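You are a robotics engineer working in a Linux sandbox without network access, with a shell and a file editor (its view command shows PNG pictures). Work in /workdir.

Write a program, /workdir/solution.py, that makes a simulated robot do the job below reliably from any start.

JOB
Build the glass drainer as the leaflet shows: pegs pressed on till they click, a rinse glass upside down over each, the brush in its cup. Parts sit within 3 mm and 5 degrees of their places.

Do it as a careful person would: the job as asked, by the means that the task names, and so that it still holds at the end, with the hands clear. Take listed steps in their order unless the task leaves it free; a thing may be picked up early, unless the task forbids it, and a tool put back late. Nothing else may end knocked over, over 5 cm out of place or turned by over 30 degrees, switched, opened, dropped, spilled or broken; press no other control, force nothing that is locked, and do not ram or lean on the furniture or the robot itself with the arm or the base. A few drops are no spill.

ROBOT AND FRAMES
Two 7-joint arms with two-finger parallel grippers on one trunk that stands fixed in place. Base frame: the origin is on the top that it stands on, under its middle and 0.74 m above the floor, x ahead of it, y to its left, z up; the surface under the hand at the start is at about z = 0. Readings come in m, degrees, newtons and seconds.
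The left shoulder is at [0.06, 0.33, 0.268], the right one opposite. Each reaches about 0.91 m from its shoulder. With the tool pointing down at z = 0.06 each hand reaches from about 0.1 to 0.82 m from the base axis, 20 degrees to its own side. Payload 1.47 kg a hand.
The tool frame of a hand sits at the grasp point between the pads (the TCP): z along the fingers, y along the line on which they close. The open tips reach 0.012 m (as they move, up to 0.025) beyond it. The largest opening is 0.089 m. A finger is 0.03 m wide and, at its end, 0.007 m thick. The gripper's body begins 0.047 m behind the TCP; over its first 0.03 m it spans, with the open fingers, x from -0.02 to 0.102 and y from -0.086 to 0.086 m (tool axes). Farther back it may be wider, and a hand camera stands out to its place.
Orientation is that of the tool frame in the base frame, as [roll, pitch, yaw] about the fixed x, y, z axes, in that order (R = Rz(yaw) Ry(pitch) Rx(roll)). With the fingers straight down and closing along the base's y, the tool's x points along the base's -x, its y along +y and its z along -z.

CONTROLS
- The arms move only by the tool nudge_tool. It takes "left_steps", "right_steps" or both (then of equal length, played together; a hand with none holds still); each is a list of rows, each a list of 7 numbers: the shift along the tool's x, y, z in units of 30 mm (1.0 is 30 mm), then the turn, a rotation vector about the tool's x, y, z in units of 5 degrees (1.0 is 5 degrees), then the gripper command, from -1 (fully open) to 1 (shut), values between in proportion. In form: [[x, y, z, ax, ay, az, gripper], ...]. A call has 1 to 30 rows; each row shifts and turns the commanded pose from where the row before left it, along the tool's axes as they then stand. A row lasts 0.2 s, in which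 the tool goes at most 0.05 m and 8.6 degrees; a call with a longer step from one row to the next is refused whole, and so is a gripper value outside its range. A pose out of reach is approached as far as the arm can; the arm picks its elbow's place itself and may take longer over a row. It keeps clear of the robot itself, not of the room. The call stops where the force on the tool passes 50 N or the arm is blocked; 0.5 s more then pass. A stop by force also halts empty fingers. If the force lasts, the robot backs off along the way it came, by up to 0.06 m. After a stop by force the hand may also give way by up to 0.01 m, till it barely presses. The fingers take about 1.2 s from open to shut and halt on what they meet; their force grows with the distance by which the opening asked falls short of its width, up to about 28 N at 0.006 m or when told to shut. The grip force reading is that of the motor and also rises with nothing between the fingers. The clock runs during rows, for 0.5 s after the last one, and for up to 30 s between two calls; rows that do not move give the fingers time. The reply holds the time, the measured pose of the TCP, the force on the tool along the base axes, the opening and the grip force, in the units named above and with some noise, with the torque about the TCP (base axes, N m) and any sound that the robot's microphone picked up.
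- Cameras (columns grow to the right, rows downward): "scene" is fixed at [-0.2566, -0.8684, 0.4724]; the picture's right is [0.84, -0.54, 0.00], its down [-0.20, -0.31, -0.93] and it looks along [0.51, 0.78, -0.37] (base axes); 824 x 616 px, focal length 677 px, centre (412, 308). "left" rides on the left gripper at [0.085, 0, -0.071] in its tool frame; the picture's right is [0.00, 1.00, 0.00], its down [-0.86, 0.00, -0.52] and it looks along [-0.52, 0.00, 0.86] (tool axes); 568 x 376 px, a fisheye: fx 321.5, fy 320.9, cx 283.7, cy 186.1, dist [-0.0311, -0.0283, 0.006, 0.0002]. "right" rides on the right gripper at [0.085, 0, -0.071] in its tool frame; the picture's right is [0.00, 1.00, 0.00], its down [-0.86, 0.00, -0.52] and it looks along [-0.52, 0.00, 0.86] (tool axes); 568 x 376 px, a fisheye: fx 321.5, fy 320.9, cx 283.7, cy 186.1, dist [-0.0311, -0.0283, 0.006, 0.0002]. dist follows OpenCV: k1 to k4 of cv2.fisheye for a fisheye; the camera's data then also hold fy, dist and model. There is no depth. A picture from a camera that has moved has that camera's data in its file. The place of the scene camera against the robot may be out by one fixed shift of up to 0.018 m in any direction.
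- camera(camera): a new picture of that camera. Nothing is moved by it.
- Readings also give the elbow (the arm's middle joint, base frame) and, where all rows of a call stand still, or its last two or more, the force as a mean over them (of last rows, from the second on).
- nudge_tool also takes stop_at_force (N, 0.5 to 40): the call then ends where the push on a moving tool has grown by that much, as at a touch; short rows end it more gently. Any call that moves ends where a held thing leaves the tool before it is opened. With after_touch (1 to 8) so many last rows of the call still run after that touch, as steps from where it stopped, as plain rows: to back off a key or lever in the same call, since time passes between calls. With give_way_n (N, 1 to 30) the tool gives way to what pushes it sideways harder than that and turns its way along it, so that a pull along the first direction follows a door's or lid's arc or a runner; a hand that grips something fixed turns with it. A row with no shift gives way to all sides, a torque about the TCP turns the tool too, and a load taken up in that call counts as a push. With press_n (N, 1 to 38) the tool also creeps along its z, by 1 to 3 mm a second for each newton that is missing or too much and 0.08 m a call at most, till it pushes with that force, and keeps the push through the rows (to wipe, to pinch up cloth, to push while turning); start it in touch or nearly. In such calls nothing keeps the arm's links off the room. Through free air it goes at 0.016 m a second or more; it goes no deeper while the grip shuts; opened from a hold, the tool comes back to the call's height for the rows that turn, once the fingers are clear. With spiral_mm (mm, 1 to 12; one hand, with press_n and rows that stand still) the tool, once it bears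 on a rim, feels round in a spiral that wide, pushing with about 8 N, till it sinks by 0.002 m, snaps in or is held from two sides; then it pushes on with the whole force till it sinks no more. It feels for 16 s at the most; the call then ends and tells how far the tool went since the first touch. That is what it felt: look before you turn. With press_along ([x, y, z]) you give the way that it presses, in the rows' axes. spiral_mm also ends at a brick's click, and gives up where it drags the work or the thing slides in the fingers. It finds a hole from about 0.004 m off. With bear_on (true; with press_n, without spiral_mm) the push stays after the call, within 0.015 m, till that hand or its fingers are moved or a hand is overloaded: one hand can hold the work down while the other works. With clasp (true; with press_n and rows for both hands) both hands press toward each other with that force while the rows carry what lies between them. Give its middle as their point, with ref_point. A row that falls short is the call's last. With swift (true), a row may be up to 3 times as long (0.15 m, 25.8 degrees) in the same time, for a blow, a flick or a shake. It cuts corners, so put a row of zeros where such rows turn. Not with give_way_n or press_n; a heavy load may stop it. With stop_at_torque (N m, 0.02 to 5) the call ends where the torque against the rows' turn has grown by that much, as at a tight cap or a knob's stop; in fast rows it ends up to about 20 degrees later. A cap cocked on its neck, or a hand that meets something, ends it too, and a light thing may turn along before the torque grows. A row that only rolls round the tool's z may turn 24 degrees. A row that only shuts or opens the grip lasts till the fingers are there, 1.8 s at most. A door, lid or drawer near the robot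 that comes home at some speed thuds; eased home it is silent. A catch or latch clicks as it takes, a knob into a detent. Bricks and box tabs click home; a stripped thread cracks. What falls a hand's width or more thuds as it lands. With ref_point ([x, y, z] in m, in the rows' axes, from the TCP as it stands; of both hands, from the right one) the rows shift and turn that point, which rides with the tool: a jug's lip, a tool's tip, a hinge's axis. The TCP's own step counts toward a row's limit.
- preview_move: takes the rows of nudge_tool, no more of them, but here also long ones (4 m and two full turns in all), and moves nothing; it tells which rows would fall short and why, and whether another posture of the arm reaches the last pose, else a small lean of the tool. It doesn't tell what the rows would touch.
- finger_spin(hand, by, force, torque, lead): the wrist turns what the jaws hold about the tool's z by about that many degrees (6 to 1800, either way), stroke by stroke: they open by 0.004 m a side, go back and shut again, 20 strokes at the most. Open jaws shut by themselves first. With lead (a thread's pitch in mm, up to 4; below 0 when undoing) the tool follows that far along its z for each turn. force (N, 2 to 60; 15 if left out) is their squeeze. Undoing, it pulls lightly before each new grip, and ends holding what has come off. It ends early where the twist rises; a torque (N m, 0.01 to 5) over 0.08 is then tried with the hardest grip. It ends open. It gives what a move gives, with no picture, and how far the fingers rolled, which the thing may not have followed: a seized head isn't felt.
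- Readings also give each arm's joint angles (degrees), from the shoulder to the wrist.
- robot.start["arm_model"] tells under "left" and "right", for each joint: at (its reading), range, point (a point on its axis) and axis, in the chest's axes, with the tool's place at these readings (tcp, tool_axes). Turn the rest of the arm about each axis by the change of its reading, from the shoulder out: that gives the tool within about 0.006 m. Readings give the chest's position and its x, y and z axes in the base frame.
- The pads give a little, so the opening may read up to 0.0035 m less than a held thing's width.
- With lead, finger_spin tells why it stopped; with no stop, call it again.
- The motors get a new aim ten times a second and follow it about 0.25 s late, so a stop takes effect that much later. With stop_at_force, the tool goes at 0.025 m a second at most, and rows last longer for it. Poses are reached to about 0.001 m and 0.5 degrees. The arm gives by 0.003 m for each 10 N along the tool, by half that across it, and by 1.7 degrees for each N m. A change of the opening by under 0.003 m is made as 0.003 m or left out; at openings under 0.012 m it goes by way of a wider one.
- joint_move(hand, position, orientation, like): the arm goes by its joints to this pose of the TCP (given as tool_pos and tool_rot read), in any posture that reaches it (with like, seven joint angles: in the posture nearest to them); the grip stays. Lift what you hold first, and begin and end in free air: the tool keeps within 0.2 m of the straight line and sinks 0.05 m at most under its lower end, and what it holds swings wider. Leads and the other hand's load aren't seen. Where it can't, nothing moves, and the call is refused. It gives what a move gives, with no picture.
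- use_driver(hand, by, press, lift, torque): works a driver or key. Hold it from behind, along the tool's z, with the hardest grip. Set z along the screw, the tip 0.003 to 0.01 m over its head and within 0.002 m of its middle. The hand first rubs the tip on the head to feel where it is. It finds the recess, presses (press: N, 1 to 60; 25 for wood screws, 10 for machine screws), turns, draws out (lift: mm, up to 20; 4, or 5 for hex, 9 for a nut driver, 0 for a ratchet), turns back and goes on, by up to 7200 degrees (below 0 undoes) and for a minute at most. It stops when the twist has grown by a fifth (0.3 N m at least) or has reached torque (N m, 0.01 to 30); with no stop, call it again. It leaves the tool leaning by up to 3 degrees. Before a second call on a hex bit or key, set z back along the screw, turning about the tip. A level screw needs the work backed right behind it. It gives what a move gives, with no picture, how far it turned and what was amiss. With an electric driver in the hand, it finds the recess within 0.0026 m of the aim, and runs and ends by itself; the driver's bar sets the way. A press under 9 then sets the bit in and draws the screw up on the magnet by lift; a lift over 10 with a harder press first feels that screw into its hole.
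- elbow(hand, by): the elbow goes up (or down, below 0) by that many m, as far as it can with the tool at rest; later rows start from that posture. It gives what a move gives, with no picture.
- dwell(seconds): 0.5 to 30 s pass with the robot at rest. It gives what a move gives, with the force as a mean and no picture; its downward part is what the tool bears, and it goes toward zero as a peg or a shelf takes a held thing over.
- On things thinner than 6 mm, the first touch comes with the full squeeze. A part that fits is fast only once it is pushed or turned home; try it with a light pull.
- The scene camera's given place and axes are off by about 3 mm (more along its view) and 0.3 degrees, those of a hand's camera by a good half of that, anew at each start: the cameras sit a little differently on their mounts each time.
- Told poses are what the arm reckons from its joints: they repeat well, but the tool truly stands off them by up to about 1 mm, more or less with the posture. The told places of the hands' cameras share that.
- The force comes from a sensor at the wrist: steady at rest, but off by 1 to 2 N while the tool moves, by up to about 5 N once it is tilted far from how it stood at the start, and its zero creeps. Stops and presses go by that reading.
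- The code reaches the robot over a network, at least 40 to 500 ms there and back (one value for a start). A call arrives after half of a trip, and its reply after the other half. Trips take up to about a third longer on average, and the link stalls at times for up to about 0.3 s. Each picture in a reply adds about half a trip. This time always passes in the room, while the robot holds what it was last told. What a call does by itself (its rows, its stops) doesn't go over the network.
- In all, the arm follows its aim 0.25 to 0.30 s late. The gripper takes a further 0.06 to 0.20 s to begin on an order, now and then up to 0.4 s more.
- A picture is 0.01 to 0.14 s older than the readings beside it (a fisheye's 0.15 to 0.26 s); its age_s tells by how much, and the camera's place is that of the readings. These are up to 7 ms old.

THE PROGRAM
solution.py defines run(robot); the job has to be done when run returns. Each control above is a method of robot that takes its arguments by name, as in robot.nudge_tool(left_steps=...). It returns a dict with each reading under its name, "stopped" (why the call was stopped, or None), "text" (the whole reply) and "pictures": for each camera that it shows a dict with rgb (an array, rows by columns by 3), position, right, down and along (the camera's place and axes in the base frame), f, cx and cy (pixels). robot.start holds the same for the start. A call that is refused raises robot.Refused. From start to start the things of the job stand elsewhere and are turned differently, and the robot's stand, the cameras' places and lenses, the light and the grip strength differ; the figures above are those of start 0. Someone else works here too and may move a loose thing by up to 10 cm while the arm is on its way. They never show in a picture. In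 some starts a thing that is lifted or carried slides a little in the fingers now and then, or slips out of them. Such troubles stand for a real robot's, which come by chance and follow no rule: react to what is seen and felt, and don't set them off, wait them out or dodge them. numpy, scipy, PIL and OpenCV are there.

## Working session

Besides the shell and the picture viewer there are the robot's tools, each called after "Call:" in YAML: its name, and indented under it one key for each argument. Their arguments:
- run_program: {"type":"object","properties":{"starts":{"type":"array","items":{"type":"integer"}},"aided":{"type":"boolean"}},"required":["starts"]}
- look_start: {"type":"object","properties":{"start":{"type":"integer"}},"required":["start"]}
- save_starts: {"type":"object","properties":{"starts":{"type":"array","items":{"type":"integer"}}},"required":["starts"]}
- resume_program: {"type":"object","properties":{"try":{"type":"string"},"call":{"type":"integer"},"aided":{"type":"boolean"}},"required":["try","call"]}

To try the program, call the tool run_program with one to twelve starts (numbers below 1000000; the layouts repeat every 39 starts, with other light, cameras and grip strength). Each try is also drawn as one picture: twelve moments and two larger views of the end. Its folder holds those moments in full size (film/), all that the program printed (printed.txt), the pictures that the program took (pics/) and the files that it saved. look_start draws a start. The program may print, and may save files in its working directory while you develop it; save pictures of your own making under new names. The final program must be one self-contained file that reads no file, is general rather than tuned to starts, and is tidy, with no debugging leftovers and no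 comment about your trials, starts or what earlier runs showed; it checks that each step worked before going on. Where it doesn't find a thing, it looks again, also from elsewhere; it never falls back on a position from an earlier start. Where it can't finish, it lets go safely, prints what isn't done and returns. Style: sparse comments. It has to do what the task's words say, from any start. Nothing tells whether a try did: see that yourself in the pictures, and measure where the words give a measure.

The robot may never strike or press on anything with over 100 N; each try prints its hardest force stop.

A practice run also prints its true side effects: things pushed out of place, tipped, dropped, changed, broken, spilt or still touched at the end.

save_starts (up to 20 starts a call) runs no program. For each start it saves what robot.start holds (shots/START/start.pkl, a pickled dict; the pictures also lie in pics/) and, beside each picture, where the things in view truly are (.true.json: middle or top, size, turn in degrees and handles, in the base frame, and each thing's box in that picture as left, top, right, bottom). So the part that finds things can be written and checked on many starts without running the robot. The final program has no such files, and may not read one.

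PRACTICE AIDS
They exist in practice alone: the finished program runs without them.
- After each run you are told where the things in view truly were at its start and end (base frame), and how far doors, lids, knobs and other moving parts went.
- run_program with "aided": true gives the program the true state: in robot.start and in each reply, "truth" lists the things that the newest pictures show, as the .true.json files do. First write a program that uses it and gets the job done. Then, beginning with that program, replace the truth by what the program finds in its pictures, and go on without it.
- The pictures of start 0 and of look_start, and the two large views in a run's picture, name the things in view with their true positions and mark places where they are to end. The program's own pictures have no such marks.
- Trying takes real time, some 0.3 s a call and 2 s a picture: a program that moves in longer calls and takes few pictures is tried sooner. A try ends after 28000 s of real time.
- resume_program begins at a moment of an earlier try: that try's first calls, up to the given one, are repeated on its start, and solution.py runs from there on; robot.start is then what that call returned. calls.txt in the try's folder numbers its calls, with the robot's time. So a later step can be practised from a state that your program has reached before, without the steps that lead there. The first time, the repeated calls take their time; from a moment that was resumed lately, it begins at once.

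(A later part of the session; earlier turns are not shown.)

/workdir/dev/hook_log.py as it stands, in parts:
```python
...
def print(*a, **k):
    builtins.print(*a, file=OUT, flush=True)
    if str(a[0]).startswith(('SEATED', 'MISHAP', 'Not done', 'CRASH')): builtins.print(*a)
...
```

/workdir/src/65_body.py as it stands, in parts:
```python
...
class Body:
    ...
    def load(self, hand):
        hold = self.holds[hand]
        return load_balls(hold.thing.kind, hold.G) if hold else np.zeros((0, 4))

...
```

```bash
cd /workdir; cat src/60* src/65* src/75*
```

```text
# ---------------------------------------------------------------- pictures

MOUNT = pose([0.08507, 0, -0.0705]) @ turn(2, 90) @ turn(0, -31.15)
RING = np.stack([np.cos(np.arange(16) * np.pi / 8), np.sin(np.arange(16) * np.pi / 8)], 1)


def sample(image, uv):
    """The image's values at any array of pixel positions."""
    flat = np.clip(uv.reshape(-1, 2), -9, 9000).astype(np.float32)
    rows = np.resize(flat, (len(flat) // 1000 + 1, 1000, 2))
    out = cv2.remap(image, rows, None, cv2.INTER_LINEAR, borderMode=cv2.BORDER_CONSTANT)
    return out.reshape(-1, *image.shape[2:])[:len(flat)].reshape(uv.shape[:-1] + image.shape[2:])


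def disc(size):
    return cv2.getStructuringElement(cv2.MORPH_ELLIPSE, (size, size))


class View:
    """A hand camera's picture, where it was taken, and how far each pixel sees before it meets the robot."""

    def __init__(self, picture, hand, opening, balls):
        axes = Rotation.from_matrix(np.array([picture[k] for k in ("right", "down", "along")]).T)
        self.T = self.told = pose(picture["position"], axes.as_matrix())
        self.tool = self.told @ inv(MOUNT)
        self.hand, self.opening = hand, opening
        self.focal = np.array([picture["f"], picture["fy"]])
        self.centre, self.dist = np.array([picture["cx"], picture["cy"]]), picture["dist"]
        self.rgb = np.asarray(picture["rgb"], np.uint8)
        self.depth = np.full(self.rgb.shape[:2], 9.0, np.float32)
        self.paint(balls)
        self.paint(move_balls(self.tool[None], hand_balls(opening)[len(PALM):] + (0, 0, 0, 0.003))[0])
        self.depth[-12:] = 0
        self.free = (self.depth > 5).astype(np.float32)
        log = np.log(cv2.GaussianBlur(self.rgb.astype(np.float32), (0, 0), 1.2) + 3)
        self.chroma = log[..., :2] - log[..., 1:]
        self.light = log[..., 1]

    @property
    def eye(self):
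        return self.T[:3, 3]

    def project(self, points):
        p = (points - self.eye) @ self.T[:3, :3]
        r = np.hypot(p[..., 0], p[..., 1]) + 1e-12
        angle = np.minimum(np.arctan2(r, p[..., 2]), 1.35)
        bent = angle * np.polyval([*self.dist[::-1], 1], angle ** 2)
        return p[..., :2] * (bent / r)[..., None] * self.focal + self.centre

    def paint(self, balls):
        span = norm(balls[:, :3] - self.eye, axis=1)
        for i in np.argsort(-span):
            way, radius = (balls[i, :3] - self.eye) / span[i], balls[i, 3]
            if span[i] > 1.05 * radius and way @ self.T[:3, 2] > 0.1:
                across = swing(Z, way)[:3, :2].T * np.tan(np.arcsin(radius / span[i]))
                outline = self.project(self.eye + way + RING @ across)
                cv2.fillPoly(self.depth, [np.round(outline).astype(np.int32)], float(span[i]))

    def shows(self, points):
        """Whether the points are in the picture and clear of the robot."""
        return sample(self.free, self.project(points)) > 0.99

    def wood(self):
        """The bench's own chroma and light here, and the pixels that show it."""
        free = self.free > 0
        a, b = self.chroma[..., 0], self.chroma[..., 1]
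        brown = free & (a > 0.26) & (a < 0.7) & (b > 0.35) & (b < 0.9)
        if brown.mean() < 0.02:
            return None, np.zeros_like(free)
        tone = np.array([np.median(a[brown]), np.median(b[brown]), np.median(self.light[brown])])
        return tone, free & (a > 0.62 * tone[0]) & (b > 0.45 * tone[1])


# ---------------------------------------------------------------- the bench and what stands on it

CELL = 0.01
CELLS = np.dstack(np.meshgrid(np.arange(-0.9, 1.3, CELL), np.arange(-1.3, 1.3, CELL), [0.0])).reshape(260, -1, 3)
CLUTTER_HEIGHT = 0.28


def cell_of(points):
    return (points[..., :2] - CELLS[0, 0, :2]) / CELL


def hull_of(points):
    mask = np.zeros(CELLS.shape[:2], np.uint8)
    cv2.fillConvexPoly(mask, cv2.convexHull(np.round(cell_of(points)).astype(np.int32)), 1)
    return mask


def depth_in(mask):
    return cv2.distanceTransform(mask.astype(np.uint8), cv2.DIST_L2, 5) * np.float32(CELL)


class World:
    """The things found so far. The arms stay over the bench seen, and high over whatever else hides it."""

    def __init__(self, balls):
        self.things = []
        self.wood, self.looks = np.zeros((2, *CELLS.shape[:2]))
        self.span = np.min([norm(CELLS - SHOULDER[hand] * (1, 1, 0), axis=2) for hand in HANDS], 0)
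        stood = balls[:, None, :2] + (balls[:, None, 3:] + 0.02) * RING
        self.stood = np.concatenate([stood.reshape(-1, 2), CELLS[self.span < 0.2, :2]])
        self.update()

    def all(self, kind):
        return [thing for thing in self.things if thing.kind == kind]

    @property
    def base(self):
        return self.all("base")[0]

    def absorb(self, view):
        span = norm(CELLS - view.eye, axis=2)
        shown = view.shows(CELLS) & (span < 2.6 * view.eye[2])
        wood = shown & (sample(view.wood()[1].astype(np.float32), view.project(CELLS)) > 0.9)
        _, labels, stats, _ = cv2.connectedComponentsWithStats(wood.astype(np.uint8), connectivity=4)
        worth = np.clip((0.95 - span) / 0.3, 0.1, 1)
        self.wood += worth * (wood & (stats[labels, cv2.CC_STAT_AREA] > 120))
        self.looks += worth * shown

    def update(self):
        outline = np.concatenate([CELLS[self.wood > 0, :2], CELLS[self.span < 0.06, :2]])
        bench, open_side = hull_of(outline), []
        for leaflet in self.all("leaflet"):
            open_side = [CELLS[self.span < 0.2, :2] - 0.25 * leaflet.T[:2, 1]]
        room = hull_of(np.concatenate([outline, self.stood, *open_side]))
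        self.known = Solids(FIXTURES + self.things).distance(CELLS + 0.003 * Z) < 0.025
        clutter = (self.wood == 0) & ~self.known & (self.span > 0.17)
        clutter = cv2.morphologyEx((clutter & (room > 0)).astype(np.uint8), cv2.MORPH_OPEN, disc(7))
        self.bench_depth, self.room_depth, self.clutter_gap = depth_in(bench), depth_in(room), depth_in(1 - clutter)

    def beyond(self, points):
        """Distance from the points to the walls and to things that are not of the kit."""
        cells = cell_of(points)
        over = np.hypot(sample(self.clutter_gap, cells), np.maximum(points[..., 2] - CLUTTER_HEIGHT, 0))
        return np.minimum(sample(self.room_depth, cells), over)

    def inside(self, points):
        return sample(self.bench_depth, cell_of(points)) - 0.02

    def spots(self, skip):
        """Places on the bench, and the free room round each."""
        points = CELLS[::2, ::2][self.bench_depth[::2, ::2] > 0.09] + 0.01 * Z
        room = Solids(FIXTURES + [t for t in self.things if t not in skip]).distance(points)
        return points[:, :2], np.minimum(room, self.beyond(points))

    def unexplored(self):
        """How much each cell needs another look."""
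        inside = self.bench_depth > 0
        edge = ~inside & (depth_in(~inside) < 0.15)
        need = inside * ~self.known * np.maximum(0, 1 - self.wood) + edge * np.maximum(0, 1 - 2 * self.looks)
        return need * (self.span < 0.85)


# ---------------------------------------------------------------- moving the arms

FOLDED = rad([[0, -40, 0, 40, 0, 80, 0], [0, -15, 0, 60, 0, 75, 0], [0, -20, 0, 95, 0, 110, 0]])


class Mishap(Exception):
    pass


class Hold:
    """A part in the fingers: the tool's pose in the part's frame, and the width held."""

    def __init__(self, thing, G, width):
        self.thing, self.G, self.width = thing, G, width


class Body:
    def __init__(self, robot):
        self.robot, self.reply = robot, robot.start
        self.asked = dict.fromkeys(HANDS, FULL_OPENING)
        self.holds = dict.fromkeys(HANDS)
        self.world = World(np.concatenate([self.balls(hand) for hand in HANDS]))
        self.planner = Planner(self.world)

    def pose(self, hand):
        axes = Rotation.from_euler("xyz", self.reply[f"{hand}_tool_rot"], degrees=True)
        return pose(self.reply[f"{hand}_tool_pos"], axes.as_matrix())

    def joints(self, hand):
        return from_reading(hand, self.reply[f"{hand}_joint angles"])

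    def opening(self, hand):
        return self.reply[f"{hand}_gripper_width"]

    def force(self, hand):
        return np.array(self.reply[f"{hand}_wrist_force"])

    def load(self, hand):
        hold = self.holds[hand]
        return load_balls(hold.thing.kind, hold.G) if hold else np.zeros((0, 4))

    def balls(self, hand, q=None):
        q = self.joints(hand)[None] if q is None else q
        return body_balls(hand, q, np.concatenate([hand_balls(self.opening(hand)), self.load(hand)])).reshape(-1, 4)

    def space(self, hand, alone=False):
        neighbour = None if alone else self.balls(other(hand))
        return Space(self.world, hand, self.opening(hand), self.load(hand), neighbour=neighbour)

    def nudge(self, hand, steps, **options):
        grip = float(np.clip(1 - 2 * self.asked[hand] / FULL_OPENING, -1, 1))
        rows = [[*map(float, S[:3, 3] / 0.03), *map(float, deg(rotvec(S)) / 5), grip] for S in steps]
        self.reply = self.robot.nudge_tool(**{f"{hand}_steps": rows}, **options)
        return self.reply["stopped"]

    def fingers(self, hand, opening):
        if opening != self.asked[hand]:
            self.asked[hand] = opening
            self.nudge(hand, [np.eye(4)])

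    def rest(self, seconds=0.5):
        self.reply = self.robot.dwell(seconds=seconds)

    def slide(self, hand, *goals, pace=0.025, **options):
        """Straight moves of the tool; returns why they stopped short, if they did."""
        poses = [self.pose(hand)]
        for goal in goals:
            distance, angle = gap(poses[-1], goal)
            count = int(np.clip(np.ceil(max(distance / pace, angle / 6)), 1, 30 // len(goals)))
            poses += [between(poses[-1], goal, (i + 1) / count) for i in range(count)]
        return self.nudge(hand, [inv(a) @ b for a, b in zip(poses, poses[1:])], **options)

    def move(self, hand, *goals, **options):
        stopped = self.slide(hand, *goals, **options)
        if stopped or gap(self.pose(hand), goals[-1])[0] > 0.008:
            raise Mishap(f"the {hand} hand stopped short ({stopped})")

    def shift(self, hand, by):
        self.slide(hand, pose(by) @ self.pose(hand))

    def swing_to(self, hand, q, splits=2):
        T = tool_pose(hand, q)
        angles = Rotation.from_matrix(T[:3, :3]).as_euler("xyz", degrees=True)
        try:
            self.reply = self.robot.joint_move(hand=hand, position=T[:3, 3].tolist(),
                                               orientation=angles.tolist(), like=to_reading(hand, q).tolist())
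        except self.robot.Refused:
            return splits > 0 and all(self.swing_to(hand, p, splits - 1) for p in ((self.joints(hand) + q) / 2, q))
        return not self.reply["stopped"] and abs(self.joints(hand) - q).max() < rad(20)

    def walk(self, hand, path):
        for goal in path:
            if not all(self.swing_to(hand, q) for q in legs(self.joints(hand), goal)):
                self.planner.refused.append((hand, path[-1]))
                raise Mishap(f"the {hand} arm did not get where it was sent")

    def route(self, hand, goal, alone=False):
        return route(self.space(hand, alone), self.joints(hand), goal, self.planner.rng)

    def clear(self, hand, postures, room):
        return ball_gaps(self.balls(hand, np.array(postures)), self.balls(other(hand))).min() > room

    def travel(self, hand, goal, *then):
        """Goes to a posture through free air; the other arm gives way, also for the postures that follow."""
        path = self.route(hand, goal, alone=True)
        if path:
            swept = np.concatenate([line(a, b)[::3] for a, b in zip([self.joints(hand), *path], path)] + [[goal, *then]])
            if not self.clear(hand, swept, 0.04):
                if not self.holds[other(hand)]:
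                    self.park(other(hand), self.balls(hand, swept), self.balls(hand, np.array([goal, *then])))
                path = self.route(hand, goal) if self.clear(hand, [goal], 0.01) else None
        if not path:
            self.planner.refused.append((hand, goal))
            raise Mishap(f"the {hand} arm finds no free way")
        self.walk(hand, path)

    def park(self, hand, swept, needed):
        """Folds an arm away from the balls that the other arm will sweep and needs."""
        now = self.joints(hand)
        q = np.array([(j, *shape[1:6], now[6]) for shape in FOLDED for j in rad(np.arange(-160, 161, 10))])
        room = self.space(hand).room(q)
        balls = self.balls(hand, q).reshape(len(q), -1, 4)[:, 3:-22]
        apart = np.array([(ball_gaps(b, swept).min(), ball_gaps(b, needed).min()) for b in balls])
        cost = 0.25 * effort(q, now) + 30 * np.maximum(0, 0.05 - room)
        cost += (4 * np.maximum(0, 0.2 - apart) + 100 * np.maximum(0, 0.055 - apart)) @ (0.5, 1)
        for i in np.argsort(cost):
            path = room[i] > TRAVEL_ROOM and self.route(hand, q[i])
            if path:
                return self.walk(hand, path)

    def view(self, hand, picture=None):
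        if picture is None:
            self.rest()
            picture = self.robot.camera(camera=hand)["pictures"][hand]
        own = link_balls(hand, link_poses(hand, self.joints(hand)[None]))[0]
        return View(picture, hand, self.opening(hand), np.concatenate([own, self.balls(other(hand)), FIXTURE_BALLS]))


# ---------------------------------------------------------------- looking

VANTAGES = np.array([turn(2, bearing) @ turn(0, slant) @ DOWN @ turn(2, roll)
                     for slant in (8, 25, 42) for bearing in range(0, 360, 30) for roll in range(0, 360, 45)])


class Sight:
    def __init__(self, body):
        self.body, self.world = body, body.world
        self.views = []

    def snap(self, hand, picture=None):
        view = self.body.view(hand, picture)
        self.views.append(view)
        return view

    def look(self, target, distance, hands=HANDS, unlike=()):
        """A picture of the target from the easiest place that differs from the given views, or None."""
        body, found = self.body, []
        cameras = np.concatenate([pose(target) @ VANTAGES @ pose(-distance * s * Z) @ turn(0, -6) for s in (1, 1.35)])
        T, eyes = cameras @ inv(MOUNT), cameras[:, :3, 3]
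        costs = 2 * (1 + T[:, 2, 2]) + 0.5 * (np.arange(len(T)) >= len(VANTAGES)) + 15 * np.maximum(0, 0.15 - T[:, 0, 3])
        for view in unlike:
            costs += 4 * np.exp(30 * (unit(eyes - target) @ unit(view.eye - target) - 1))
        tall = Solids(FIXTURES + self.world.all("leaflet"))
        costs += 6 * (tall.distance(np.linspace(target + 0.02 * Z, eyes, 14)[1:]).min(0) < 0.015)
        for hand in hands:
            space = body.space(hand, alone=True)
            found += [(r.cost, hand, r) for r in body.planner.best(space, T, 0 * Z, costs, body.joints(hand), 2)]
        for _, hand, reach in sorted(found, key=lambda f: f[0]):
            try:
                body.travel(hand, reach.q)
            except Mishap:
                continue
            return self.snap(hand)
        return None

    def survey(self):
        world, tried = self.world, np.zeros(CELLS.shape[:2])
        for _ in range(20):
            need = cv2.GaussianBlur(world.unexplored() * 0.4 ** tried, (0, 0), 8)
            if need.max() < 0.14:
                break
            target = CELLS.reshape(-1, 3)[need.argmax()]
            tried += norm(CELLS - target, axis=2) < 0.17
            near = [view for view in self.views if view.shows(target)]
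            view = self.look(target, 0.46, unlike=near)
            if view:
                world.absorb(view)
                self.detect()
                world.update()

    def begin(self):
        body = self.body
        for hand in HANDS:
            self.world.absorb(self.snap(hand, body.robot.start["pictures"][hand]))
        for hand in HANDS:
            body.shift(hand, max(0.0, 0.36 - body.pose(hand)[2, 3]) * Z)
            self.world.absorb(self.snap(hand))
        self.detect()
        self.world.update()
        self.survey()
```

```bash
cd /workdir; cat src/80* dev/hook_log.py dev/hook_true.py dev/hook_x.py dev/geo.py dev/mont.py
```

```text
# ---------------------------------------------------------------- the job

class Job:
    def __init__(self, robot):
        self.body = Body(robot)
        self.world, self.planner = self.body.world, self.body.planner
        self.sight = Sight(self.body)

    def clasp(self, hand, thing, G, width):
        body = self.body
        body.fingers(hand, 0.0)
        if abs(body.opening(hand) + 0.0015 - width) > 0.005:
            raise Mishap(f"the {hand} fingers did not close on the {thing.kind}")
        body.holds[hand] = Hold(thing, G, width)

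    def take(self, way):
        body, thing, hand, grip = self.body, way.thing, way.hand, way.grip
        body.fingers(hand, grip.opening)
        body.travel(hand, way.pick.q_hover, way.pick.q)
        planned, back = thing.T, way.pick.hover[:3, 3] - way.pick.T[:3, 3]
        for start, end in ((1, 0.55), (0.55, 0)):
            self.sight.confirm(thing, hand)
            distance, angle = gap(planned, thing.T)
            if distance > 0.012 or angle > 12:
                raise Mishap(f"the {thing.kind} is not where it was")
            T = thing.T @ inv(planned) @ way.pick.T
            body.move(hand, pose(start * back) @ T, pose(end * back) @ T, stop_at_force=6)
        self.clasp(hand, thing, grip.T, grip.width)
        self.world.things.remove(thing)
        body.move(hand, pose(0.015 * Z) @ T, pose(back) @ T)
        self.sight.snap(hand)

    def lower(self, hand, T):
        """Lowers a held part until it bears; returns how far short of T the tool stopped."""
        body = self.body
        above = pose((body.pose(hand)[2, 3] - T[2, 3]) * Z) @ T
        if not body.slide(hand, above, pose(0.004 * Z) @ T, pace=0.01, stop_at_force=4):
            body.slide(hand, pose(-0.003 * Z) @ T, pace=0.001, stop_at_force=3)
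        return body.pose(hand)[2, 3] - T[2, 3]

    def release(self, hand, T, back):
        body, hold = self.body, self.body.holds[hand]
        body.fingers(hand, release_opening(hold.width))
        body.holds[hand], hold.thing.T = None, T
        self.world.things.append(hold.thing)
        body.move(hand, pose(back) @ body.pose(hand))

    def set_down(self, hand, put, rest):
        body, hold = self.body, self.body.holds[hand]
        body.travel(hand, put.q_hover, put.q)
        self.lower(hand, put.T)
        T = put.T @ inv(hold.G)
        kind = hold.thing.kind
        self.release(hand, resting(kind, rest, apply(T, MIDDLE[kind] * Z), heading(T[:3, 1]) - 90), 0.06 * Z)

    def hand_over(self, giver, grip):
        body, taker, hold = self.body, other(giver), self.body.holds[giver]
        meetings = self.planner.meetings(hold.thing, giver, hold.G, hold.width, grip)
        if not meetings:
            raise Mishap("the hands find no place to meet")
        give, take = meetings[0]
        body.travel(giver, give.q)
        body.fingers(taker, grip.opening)
        body.travel(taker, take.q_hover)
        self.sight.snap(giver)
        self.sight.snap(taker)
        body.move(taker, take.T, stop_at_force=6)
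        self.clasp(taker, hold.thing, inv(give.T @ inv(hold.G)) @ take.T, grip.width)
        body.fingers(giver, release_opening(hold.width))
        body.holds[giver] = None
        body.move(giver, give.hover)

    def seat(self, hand, seat):
        body, hold = self.body, self.body.holds[hand]
        thing, kind = hold.thing, hold.thing.kind
        puts = self.planner.placings(thing, hand, hold.G, hold.width, seat, near=body.joints(hand))
        if not puts:
            raise Mishap(f"the {hand} hand cannot bring the {kind} to its place")
        put = puts[0]
        body.travel(hand, put.q_hover, put.q)
        self.sight.snap(hand)
        short = self.lower(hand, put.T)
        along = (-put.T[2, :3]).tolist()
        if kind == "peg" or short > 0.003:
            body.nudge(hand, [np.eye(4)] * 3, press_n=30 if kind == "peg" else 8, spiral_mm=4, press_along=along)
        self.release(hand, put.T @ inv(hold.G), put.hover[:3, 3] - put.T[:3, 3])
        thing.seat = seat
        self.sight.snap(hand)

    def choose(self, kind, seat):
        loose = [thing for thing in self.world.all(kind) if thing.seat is None]
        for stops in range(3):
            ways = [way for way in (self.planner.way(thing, seat, stops) for thing in loose) if way]
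            if ways:
                return min(ways, key=lambda way: way.cost)
        raise Mishap(f"no {kind} can be brought to its place")

    def advance(self, kind, seat):
        way = self.choose(kind, seat)
        self.take(way)
        if way.stop:
            return self.set_down(way.hand, *way.stop)
        if way.second:
            self.hand_over(way.hand, way.second)
        self.seat(other(way.hand) if way.second else way.hand, seat)

    def work(self):
        self.sight.begin()
        for hand in HANDS:
            self.sight.look(self.world.base.middle, 0.24, [hand])
        failures = 0
        for kind in SEATS:
            for seat in range(len(SEATS[kind]))[::-1]:
                while seat not in [thing.seat for thing in self.world.all(kind)]:
                    try:
                        self.advance(kind, seat)
                    except Mishap as mishap:
                        print("MISHAP", mishap)
                        failures += 1
                        if failures > 5 or any(self.body.holds.values()):
                            return
                        for hand in HANDS:
                            if self.body.pose(hand)[2, 3] < 0.1:
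                                self.body.fingers(hand, 0.08)
                                self.body.shift(hand, 0.05 * Z)


def run(robot):
    Job(robot).work()


# ---- dev only: logging
import pickle, time, traceback, sys, builtins
OUT = open('dev.txt', 'w')
def print(*a, **k):
    builtins.print(*a, file=OUT, flush=True)
    if str(a[0]).startswith(('SEATED', 'MISHAP', 'Not done', 'CRASH')): builtins.print(*a)
LOG = []
VERBOSE = 1
class Spy:
    def __init__(s, r): s.r, s.start, s.Refused, s.n, s.last = r, r.start, r.Refused, 0, r.start
    def __getattr__(s, name):
        def call(**kw):
            s.n += 1; t = time.time()
            try: out = getattr(s.r, name)(**kw)
            except s.Refused as e:
                s.n -= 1
                print(f'#{s.n} REFUSED', e, {k: np.round(v, 3).tolist() if k != 'hand' else v for k, v in kw.items() if 'steps' not in k}, [s.last.get(h + '_joint angles') for h in HANDS]); raise
            s.last = out if name != 'camera' else {**s.last, **out}
            if name == 'joint_move':
                h = kw['hand']; q = from_reading(h, [kw['like'], out[h + '_joint angles']]); e = link_poses(h, q)[:, 3, :3, 3]
                if norm(e[0] - e[1]) > .012: print(f'#{s.n} POSTURE OFF', round(norm(e[0] - e[1]), 3), deg(q).round().tolist())
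            if name not in ('camera', 'dwell') and (VERBOSE > 1 or VERBOSE and (out['stopped'] or 'heard' in out['text'])):
                h = kw.get('hand') or ('left' if 'left_steps' in kw else 'right')
                opt = {k: v for k, v in kw.items() if k not in ('left_steps', 'right_steps', 'hand', 'position', 'orientation', 'like', 'press_along')}
                txt = [l for l in out['text'].split('\n') if not l.startswith(('left_', 'right_', 'time', 'chest')) and 'joints allow' not in l]
                txt = [l.split(';')[0].replace('the force on the tool changed by as much as was asked', 'touch') for l in txt]
                fr = sys._getframe(1); who = []
                while fr and len(who) < 6: who.append(fr.f_code.co_name); fr = fr.f_back
                who = [w for w in who if w not in ('nudge', 'slide', 'move', 'walk', 'work', 'run', 'advance')][:2]
                print(f"#{s.n} t{out['time']:.0f} {name[:5]} {h[0]} {'<'.join(who)} {opt or ''} p{out[h+'_tool_pos']} F{out[h+'_wrist_force']} w{out[h+'_gripper_width']}", ' '.join(txt)[:300])
            return out
        return call
_view = Body.view
def view(self, hand, picture=None):
    v = _view(self, hand, picture)
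    v.truth = self.robot.last.get('truth'); v.n = 0 if picture else self.robot.n
    fr = sys._getframe(1); who = []
    while fr and len(who) < 5: who.append(fr.f_code.co_name); fr = fr.f_back
    LOG.append(dict(n=v.n, hand=hand, reply={k: x for k, x in self.reply.items() if k.startswith(HANDS)}, truth=v.truth, who=who,
        holds={h: x and (x.thing.kind, x.G, x.width) for h, x in self.holds.items()}, things=[(t.kind, t.T, t.seat) for t in self.world.things]))
    return v
Body.view = view
def dump_world(w, name):
    im = np.dstack([(w.clutter_gap == 0) * 255, np.clip(w.wood, 0, 2) * 60 + (w.wood > 0) * 80, (w.room_depth > 0) * 80 + w.known * 170]).astype(np.uint8)
    cv2.imwrite(name, cv2.resize(im[::-1], None, fx=2, fy=2, interpolation=0))
_advance = Job.advance
def advance(self, *a):
    b = self.body
    pickle.dump(dict(world={**vars(self.world), 'things': [vars(t) for t in self.world.things]}, asked=b.asked, extra=getattr(self.sight, 'shifts', None)), open(f'state_{b.robot.n}.pkl', 'wb'))
    print(f'== #{b.robot.n} t{b.reply["time"]:.0f} advance', a)
    return _advance(self, *a)
Job.advance = advance
_choose = Job.choose
def choose(self, *a):
    w = _choose(self, *a)
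    print('  way', w.hand, w.thing.middle.round(3), 'tilt %.0f' % lean(w.pick.T @ DOWN), 'second' if w.second else 'stop' if w.stop else '', 'cost %.1f' % w.cost)
    return w
Job.choose = choose
def restore(job, name):
    d = pickle.load(open('/workdir/runs/' + name, 'rb')); vars(job.world).update(d['world']); job.body.asked = d['asked']
    def make(v): t = Thing(v['kind'], v['T']); vars(t).update(v); return t
    job.world.things = [make(v) for v in job.world.things]
    if d['extra'] is not None: job.sight.shifts = d['extra']
    job.sight.begin = lambda: None
def run(robot):
    job = Job(Spy(robot)); t = time.time()
    try: MAIN(job)
    except Exception: print('CRASH', traceback.format_exc()[-900:])
    print('SEATED', sum(t.seat is not None for t in job.world.things), 'calls', job.body.robot.n, 'pictures', len(LOG), 'wall %.0f cpu %.0f' % (time.time() - t, time.process_time()))
    pickle.dump(LOG, open('log.pkl', 'wb')); dump_world(job.world, 'world.png')
MAIN = Job.work


# ---- dev only: truth in place of sight
KIND={'drip pan':'pan','rinse glass':'glass','glass brush':'brush','drying peg':'peg','drainer base':'base','glass drainer leaflet':'leaflet'}
def from_truth(t):
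    k=KIND[t['name']]; tilt=min(RESTS[k],key=lambda r:abs(r-t['tilt']))
    return Thing(k,resting(k,tilt,t['centre'][:2],t['yaw'] if tilt not in (0,180) or k in('base','pan') else 0)) if k!='leaflet' else Thing(k,pose([*t['centre'][:2],0])@turn(2,t['yaw']))
def detect(self):
    for v in self.views:
        for t in v.truth:
            if t['name'] in KIND:
                n=from_truth(t)
                if not any(norm(o.middle-n.middle)<.02 for o in self.world.all(n.kind)): self.world.things.append(n)
def confirm(self,thing,hand):
    v=self.snap(hand)
    c=[from_truth(t) for t in v.truth if KIND.get(t['name'])==thing.kind]
    n=min(c,key=lambda n:norm(n.middle-thing.middle))
    if thing.rest in(0,180) and thing.kind!='pan' and n.rest==thing.rest: n.T=pose(n.T[:3,3],thing.T[:3,:3])
    if gap(n.T,thing.T)[0]>.003: print('  confirm',thing.kind,np.round(gap(n.T,thing.T),4))
    thing.T=n.T
Sight.detect,Sight.confirm=detect,confirm

import re
def MAIN(job):
    global VERBOSE; VERBOSE=0
    b=job.body; r=b.robot.r; out=[]
    rng=np.random.default_rng(0)
    def probe(tag,h,T0,way):
        n=27; P=[b.pose(h),pose([*T0[:2,3],max(T0[2,3],.25)],T0[:3,:3])]+[pose(way*.004*i)@T0 for i in range(n)]
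        q=b.joints(h)[None]; Q=[]
        for a,c in zip(P,P[1:]):
            k=1+int(max(gap(a,c)[0]/.03,gap(a,c)[1]/6))
            for i in range(k): q,ok=follow(h,q,between(a,c,(i+1)/k)[None])
            if not ok[0] or not within_limits(q[0],3): return
            Q.append(q[0])
        rows=[[*map(float,(inv(a)@c)[:3,3]/.03),*map(float,deg(rotvec(inv(a)@c))/5),-1] for a,c in zip(P,P[1:])]
        try: t=r.preview_move(**{h+'_steps':rows})['text']
        except r.Refused as e: return
        m=re.search(r'\(row (\d+): ([^;]*); short by ([\d.]+)',t)
        out.append((tag,h,np.array(Q),int(m[1])-1 if m else None,m[2] if m else '',float(m[3]) if m else 0,b.joints(other(h))))
        return True
    for tag,h,c,r0,az,N in (('trunk','left',(0,0),.2,(-40,80),40),('other','left',(.06,-.33),.23,(30,100),40),('own','left',(.06,.33),.26,(-60,20),25)):
        k=0
        while k<N:
            a=rad(rng.uniform(*az)); d=np.array([np.cos(a),np.sin(a),0])
            T=pose(np.array([*c,rng.choice([.02,.06,.12])])+r0*d)@spin(np.cross(Z,d)*rad(rng.choice([0,20,40])))@turn(2,rng.uniform(-180,180))@DOWN
            k+=bool(probe(tag,h,T,-d))
    pickle.dump(out,open('probe.pkl','wb'))
import numpy as np, cv2, json, pickle, glob
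class Cam:
    def __init__(s,d):
        s.p=np.array(d['position'],float); R=np.array([d['right'],d['down'],d['along']],float).T
        U,_,V=np.linalg.svd(R); s.R=U@V
        s.f=np.array([d['f'],d.get('fy',d['f'])]); s.c=np.array([d['cx'],d['cy']]); s.k=d.get('dist') if d.get('model')=='fisheye' else None
        s.rgb=d.get('rgb')
    def proj(s,P):
        q=(np.asarray(P,float)-s.p)@s.R
        if s.k is None: return q[...,:2]/np.maximum(q[...,2:],1e-6)*s.f+s.c
        r=np.hypot(q[...,0],q[...,1])+1e-12; t=np.arctan2(r,q[...,2]); t2=t*t;k=s.k
        td=t*(1+t2*(k[0]+t2*(k[1]+t2*(k[2]+t2*k[3]))))
        return q[...,:2]*(td/r)[...,None]*s.f+s.c
    def ray(s,uv):
        m=(np.asarray(uv,float)-s.c)/s.f
        if s.k is None: d=np.concatenate([m,np.ones_like(m[...,:1])],-1)
        else:
            td=np.linalg.norm(m,axis=-1)+1e-12; t=td.copy();k=s.k
            for _ in range(12): t2=t*t; t=td/(1+t2*(k[0]+t2*(k[1]+t2*(k[2]+t2*k[3]))))
            d=np.concatenate([m*(np.sin(t)/td)[...,None],np.cos(t)[...,None]],-1)
        return (d/np.linalg.norm(d,axis=-1,keepdims=True))@s.R.T
    def hit(s,uv,z=0):
        d=s.ray(uv); return s.p+d*((z-s.p[2])/d[...,2])[...,None]
def load(f):
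    d=json.load(open(f[:-4]+'.json')); d['rgb']=cv2.imread(f)[...,::-1].copy(); return Cam(d)
def plane(cam,o,ex,ey,xr,yr,res,grid=None):
    xs=np.arange(xr[0],xr[1],res); ys=np.arange(yr[1],yr[0],-res)
    P=np.array(o)+xs[None,:,None]*np.array(ex)+ys[:,None,None]*np.array(ey)
    uv=cam.proj(P).astype(np.float32)
    im=cv2.remap(cam.rgb[...,::-1].copy(),uv[...,0],uv[...,1],cv2.INTER_CUBIC)
    im=(255*(im/255.)**.75).astype(np.uint8)
    if grid:
        ov=im.copy()
        for g in np.arange(np.ceil(xr[0]/grid)*grid,xr[1],grid):
            u=int(round((g-xr[0])/res)); cv2.line(ov,(u,0),(u,im.shape[0]),(255,255,0),1); cv2.putText(im,'%d'%round(g*1000),(u+1,12),0,.35,(0,255,255))
        for g in np.arange(np.ceil(yr[0]/grid)*grid,yr[1],grid):
            v=int(round((yr[1]-g)/res)); cv2.line(ov,(0,v),(im.shape[1],v),(255,255,0),1); cv2.putText(im,'%d'%round(g*1000),(1,v-1),0,.35,(0,255,255))
        im=cv2.addWeighted(im,.75,ov,.25,0)
    return im
def tile(t,cols,name):
    H=max(i.shape[0] for i in t); W=max(i.shape[1] for i in t)
    t=[np.pad(i,((0,H-i.shape[0]),(0,W-i.shape[1]),(0,0))) for i in t]
    while len(t)%cols: t.append(t[0]*0)
    cv2.imwrite('/workdir/view/'+name,np.vstack([np.hstack(t[r*cols:r*cols+cols]) for r in range(len(t)//cols)]))
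import sys, cv2, numpy as np, glob, os
# usage: mont.py out cols scale [flip] files...
out,cols,sc=sys.argv[1],int(sys.argv[2]),float(sys.argv[3]); fs=sys.argv[4:]
flip=fs[0]=='flip'
if flip: fs=fs[1:]
t=[]
for f in fs:
    im=cv2.imread(f)
    if flip: im=im[::-1,::-1]
    im=(255*(im/255.)**.75).astype(np.uint8)
    im=cv2.resize(im,None,fx=sc,fy=sc,interpolation=cv2.INTER_CUBIC if sc>1 else cv2.INTER_AREA)
    cv2.putText(im,os.path.basename(f)[:-4],(5,20),0,.6,(0,255,255),1); t.append(im)
H=max(i.shape[0] for i in t); W=max(i.shape[1] for i in t)
t=[np.pad(i,((0,H-i.shape[0]),(0,W-i.shape[1]),(0,0))) for i in t]
while len(t)%cols: t.append(t[0]*0)
cv2.imwrite('/workdir/view/'+out,np.vstack([np.hstack(t[r*cols:r*cols+cols]) for r in range(len(t)//cols)]))
```

```bash
cd /workdir; python3 - <<'E'
import pickle
for r in ['014_start0','014_start16']:
    L=pickle.load(open(f'runs/{r}/log.pkl','rb'))
    print(r,len(L)); print([(l['n'],l['hand'][0],l['who'][1] if l['who'][1]!='confirm' else 'c', l['who'][2][:4]) for l in L])
print(L[5]['truth'])
E
ls runs/014_start0/pics | head -5; cat runs/014_start0/pics/$(ls runs/014_start0/pics | grep json | sed -n 5p)
```

```text
014_start0 78
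[(0, 'l', 'begin', 'work'), (0, 'r', 'begin', 'work'), (3, 'l', 'begin', 'work'), (6, 'r', 'begin', 'work'), (11, 'r', 'look', 'surv'), (15, 'l', 'look', 'surv'), (19, 'l', 'look', 'surv'), (22, 'l', 'look', 'surv'), (26, 'l', 'look', 'surv'), (30, 'r', 'look', 'surv'), (34, 'l', 'look', 'surv'), (38, 'l', 'look', 'surv'), (42, 'l', 'look', 'surv'), (45, 'r', 'look', 'surv'), (51, 'l', 'look', 'work'), (59, 'r', 'look', 'work'), (65, 'r', 'c', 'take'), (68, 'r', 'c', 'take'), (73, 'r', 'take', 'adva'), (78, 'r', 'seat', 'adva'), (84, 'r', 'seat', 'adva'), (91, 'r', 'c', 'take'), (94, 'r', 'c', 'take'), (99, 'r', 'take', 'adva'), (119, 'l', 'c', 'take'), (122, 'l', 'c', 'take'), (127, 'l', 'take', 'adva'), (133, 'l', 'seat', 'adva'), (139, 'l', 'seat', 'adva'), (146, 'l', 'c', 'take'), (149, 'l', 'c', 'take'), (154, 'l', 'take', 'adva'), (171, 'r', 'c', 'take'), (174, 'r', 'c', 'take'), (179, 'r', 'take', 'adva'), (196, 'l', 'c', 'take'), (199, 'l', 'c', 'take'), (204, 'l', 'take', 'adva'), (211, 'l', 'seat', 'adva'), (217, 'l', 'seat', 'adva'), (223, 'l', 'c', 'take'), (226, 'l', 'c', 'take'), (231, 'l', 'take', 'adva'), (243, 'l', 'c', 'take'), (246, 'l', 'c', 'take'), (251, 'l', 'take', 'adva'), (268, 'l', 'c', 'take'), (273, 'l', 'c', 'take'), (276, 'l', 'c', 'take'), (281, 'l', 'take', 'adva'), (287, 'l', 'seat', 'adva'), (293, 'l', 'seat', 'adva'), (298, 'r', 'c', 'take'), (301, 'r', 'c', 'take'), (306, 'r', 'take', 'adva'), (321, 'r', 'hand_over', 'adva'), (323, 'l', 'hand_over', 'adva'), (337, 'l', 'seat', 'adva'), (343, 'l', 'seat', 'adva'), (352, 'r', 'c', 'take'), (355, 'r', 'c', 'take'), (360, 'r', 'take', 'adva'), (375, 'r', 'hand_over', 'adva'), (377, 'l', 'hand_over', 'adva'), (389, 'l', 'seat', 'adva'), (395, 'l', 'seat', 'adva'), (401, 'l', 'c', 'take'),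 (404, 'l', 'c', 'take'), (409, 'l', 'take', 'adva'), (421, 'l', 'hand_over', 'adva'), (423, 'r', 'hand_over', 'adva'), (437, 'r', 'seat', 'adva'), (443, 'r', 'seat', 'adva'), (448, 'r', 'c', 'take'), (451, 'r', 'c', 'take'), (456, 'r', 'take', 'adva'), (460, 'r', 'seat', 'adva'), (466, 'r', 'seat', 'adva')]
014_start16 40
[(0, 'l', 'begin', 'work'), (0, 'r', 'begin', 'work'), (3, 'l', 'begin', 'work'), (6, 'r', 'begin', 'work'), (10, 'l', 'look', 'surv'), (15, 'r', 'look', 'surv'), (26, 'l', 'look', 'surv'), (35, 'r', 'look', 'surv'), (38, 'l', 'look', 'surv'), (41, 'l', 'look', 'surv'), (50, 'r', 'look', 'surv'), (55, 'l', 'look', 'surv'), (59, 'l', 'look', 'surv'), (62, 'r', 'look', 'surv'), (67, 'l', 'look', 'work'), (73, 'r', 'look', 'work'), (79, 'l', 'c', 'take'), (82, 'l', 'c', 'take'), (87, 'l', 'take', 'adva'), (95, 'l', 'seat', 'adva'), (101, 'l', 'seat', 'adva'), (109, 'l', 'c', 'take'), (112, 'l', 'c', 'take'), (117, 'l', 'take', 'adva'), (143, 'r', 'c', 'take'), (146, 'r', 'c', 'take'), (151, 'r', 'take', 'adva'), (168, 'r', 'seat', 'adva'), (174, 'r', 'seat', 'adva'), (181, 'r', 'c', 'take'), (184, 'r', 'c', 'take'), (189, 'r', 'take', 'adva'), (216, 'l', 'c', 'take'), (219, 'l', 'c', 'take'), (224, 'l', 'take', 'adva'), (250, 'r', 'c', 'take'), (253, 'r', 'c', 'take'), (258, 'r', 'take', 'adva'), (274, 'r', 'seat', 'adva'), (280, 'r', 'seat', 'adva')]
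[{'name': 'drip pan', 'centre': [0.305, 0.486, 0.009], 'size': [0.216, 0.084, 0.017], 'yaw': 54.0, 'tilt': 0, 'foot_top_z': [0.0, 0.017]}, {'name': 'rinse glass', 'centre': [0.213, 0.287, 0.036], 'size': [0.057, 0.056, 0.072], 'yaw': 4.0, 'tilt': 0, 'foot_top_z': [0.0, 0.072]}, {'name': 'rinse glass', 'centre': [0.105, -0.158, 0.036], 'size': [0.057, 0.056, 0.072], 'yaw': 173.0, 'tilt': 0, 'foot_top_z': [0.0, 0.072]}, {'name': 'rinse glass', 'centre': [0.266, 0.003, 0.036], 'size': [0.057, 0.056, 0.072], 'yaw': 134.0, 'tilt': 0, 'foot_top_z': [0.0, 0.072]}, {'name': 'glass brush', 'centre': [0.037, 0.138, 0.06], 'size': [0.032, 0.032, 0.12], 'yaw': -90.0, 'tilt': 0, 'foot_top_z': [0.0, 0.12]}, {'name': 'drying peg', 'centre': [0.531, 0.391, 0.014], 'size': [0.039, 0.039, 0.056], 'yaw': -4.0, 'tilt': 102, 'foot_top_z': [-0.011, 0.038]}, {'name': 'drying peg', 'centre': [0.348, 0.109, 0.014], 'size': [0.039, 0.039, 0.056], 'yaw': -60.0, 'tilt': 102, 'foot_top_z': [-0.011, 0.038]}, {'name': 'drying peg', 'centre': [0.156, 0.198, 0.014], 'size': [0.039, 0.039, 0.056], 'yaw': -75.0, 'tilt': 102, 'foot_top_z': [-0.011, 0.038]}]
000_left.json
000_left.png
000_right.json
000_right.png
000_scene.json
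{"position": [0.2532, -0.5047, 0.43], "right": [-0.0022, 1.0, -0.0022], "down": [0.8552, 0.0031, 0.5184], "along": [0.5184, -0.0006, -0.8552], "f": 321.5, "cx": 283.7, "cy": 186.1, "fy": 320.9, "dist": [-0.0311, -0.0283, 0.006, 0.0002], "model": "fisheye", "age_s": 0.248}
```

```bash
cd /workdir; P=runs/014_start0/pics; python3 dev/mont.py a.jpg 3 1 $P/011_right.png $P/015_left.png $P/019_left.png $P/022_left.png $P/026_left.png $P/030_right.png $P/034_left.png $P/038_left.png $P/042_left.png $P/045_right.png $P/051_left.png $P/059_right.png; python3 dev/mont.py b.jpg 3 1 $P/065_right.png $P/073_right.png $P/078_right.png $P/091_right.png $P/099_right.png $P/122_left.png $P/133_left.png $P/298_right.png $P/323_left.png $P/337_left.png $P/443_right.png $P/460_right.png
```

```text
[ WARN:0@0.020] global loadsave.cpp:275 findDecoder imread_('runs/014_start0/pics/011_right.png'): can't open/read file: check file path/integrity
Traceback (most recent call last):
  File "/workdir/dev/mont.py", line 10, in <module>
    im=(255*(im/255.)**.75).astype(np.uint8)
             ~~^~~~~
TypeError: unsupported operand type(s) for /: 'NoneType' and 'float'
[ WARN:0@0.012] global loadsave.cpp:275 findDecoder imread_('runs/014_start0/pics/065_right.png'): can't open/read file: check file path/integrity
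Traceback (most recent call last):
  File "/workdir/dev/mont.py", line 10, in <module>
    im=(255*(im/255.)**.75).astype(np.uint8)
             ~~^~~~~
TypeError: unsupported operand type(s) for /: 'NoneType' and 'float'
```

View /workdir/view/a.jpg

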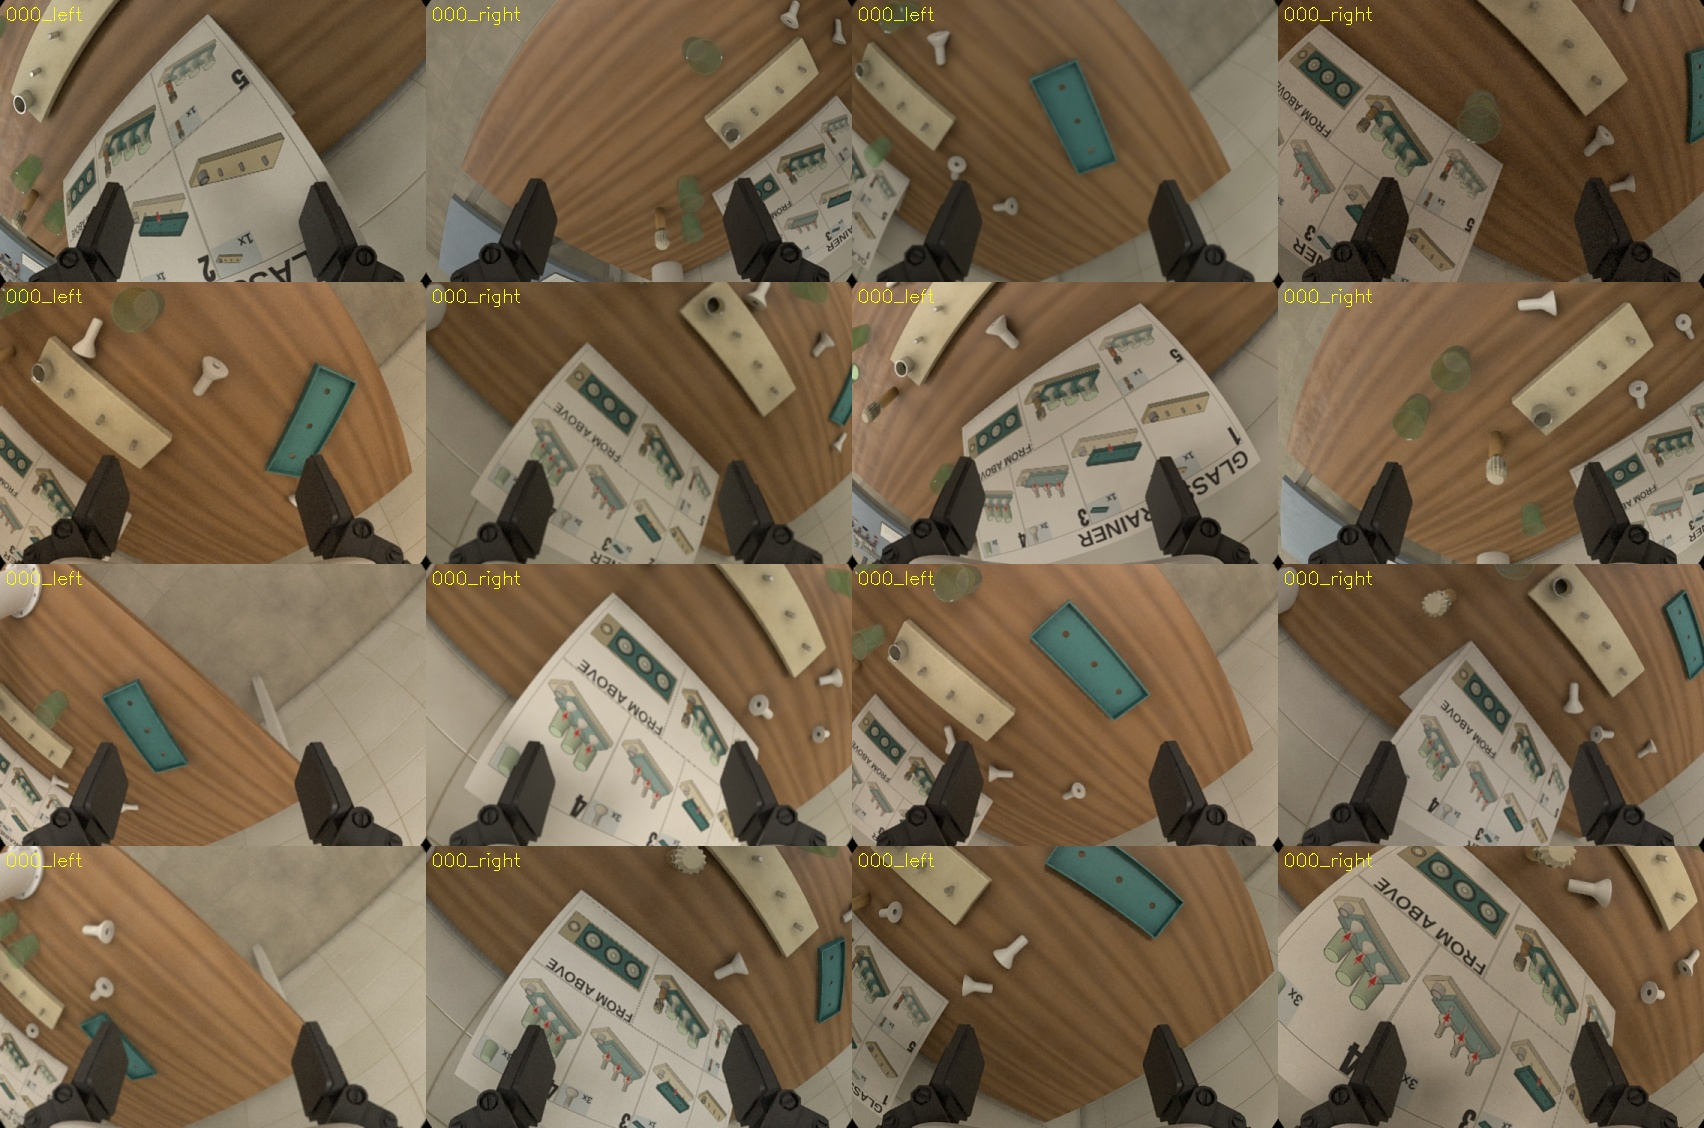

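View /workdir/view/b.jpg

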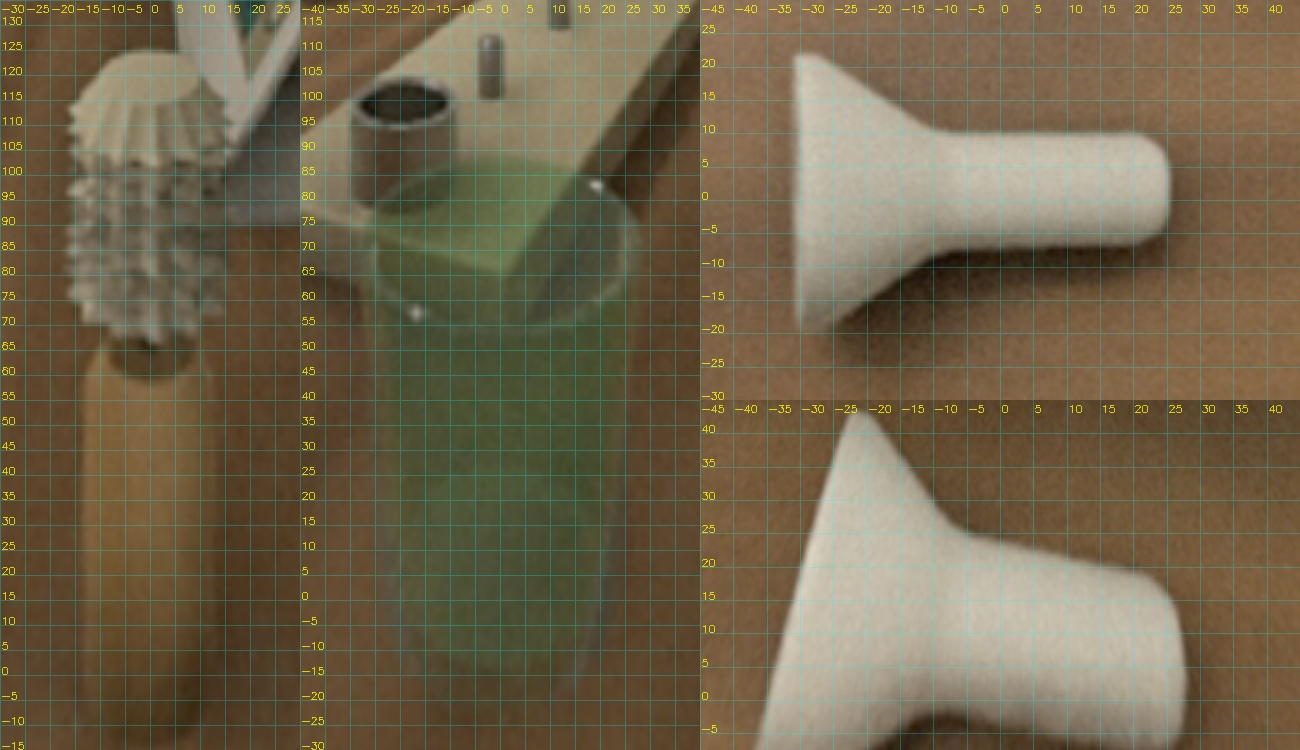

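```bash
cd /workdir; ls runs/014_start0 | head -30; ls runs/014_start0/pics | grep png | tr '\n' ' '; ls runs/014_start16/pics | grep png | tr '\n' ' '; ls runs/011_start0/pics | grep png | tr '\n' ' '
```

```text
calls.txt
dev.txt
film
film.png
log.pkl
pics
printed.txt
solution.py
state_108.pkl
state_139.pkl
state_162.pkl
state_187.pkl
state_217.pkl
state_238.pkl
state_260.pkl
state_268.pkl
state_293.pkl
state_343.pkl
state_395.pkl
state_443.pkl
state_59.pkl
state_84.pkl
world.png
000_left.png 000_right.png 000_scene.png 003_left.png 007_right.png 013_right.png 018_left.png 023_left.png 026_left.png 031_left.png 036_right.png 041_left.png 046_left.png 051_left.png 055_right.png 062_left.png 072_right.png 080_right.png 083_right.png 089_right.png 095_right.png 102_right.png 111_right.png 114_right.png 120_right.png 144_left.png 147_left.png 153_left.png 160_left.png 167_left.png 175_left.png 178_left.png 184_left.png 203_right.png 206_right.png 212_right.png 230_left.png 234_left.png 239_left.png 247_left.png 253_left.png 260_left.png 263_left.png 268_left.png 281_left.png 284_left.png 290_left.png 308_left.png 313_left.png 316_left.png 322_left.png 328_left.png 334_left.png 340_right.png 343_right.png 348_right.png 365_right.png 367_left.png 382_left.png 388_left.png 398_right.png 401_right.png 406_right.png 424_right.png 426_left.png 438_left.png 444_left.png 451_left.png 454_left.png 459_left.png 472_left.png 475_right.png 489_right.png 495_right.png 501_right.png 504_right.png 509_right.png 513_right.png 519_right.png 000_left.png 000_right.png 000_scene.png 003_left.png 007_right.png 012_left.png 018_right.png 032_left.png 043_right.png 047_left.png 050_left.png 061_right.png 068_left.png 073_left.png 076_right.png 082_left.png 090_right.png 097_left.png 100_left.png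 107_left.png 116_left.png 123_left.png 133_left.png 136_left.png 142_left.png 172_right.png 175_right.png 181_right.png 201_right.png 208_right.png 216_right.png 219_right.png 225_right.png 254_left.png 257_left.png 263_left.png 291_right.png 294_right.png 299_right.png 316_right.png 323_right.png 000_left.png 000_right.png 000_scene.png 003_left.png 007_right.png 011_right.png 014_left.png 018_left.png 021_left.png 025_left.png 029_right.png 033_left.png 036_left.png 040_right.png 044_left.png 050_right.png 054_right.png 062_right.png 069_right.png 075_right.png 078_right.png 
```

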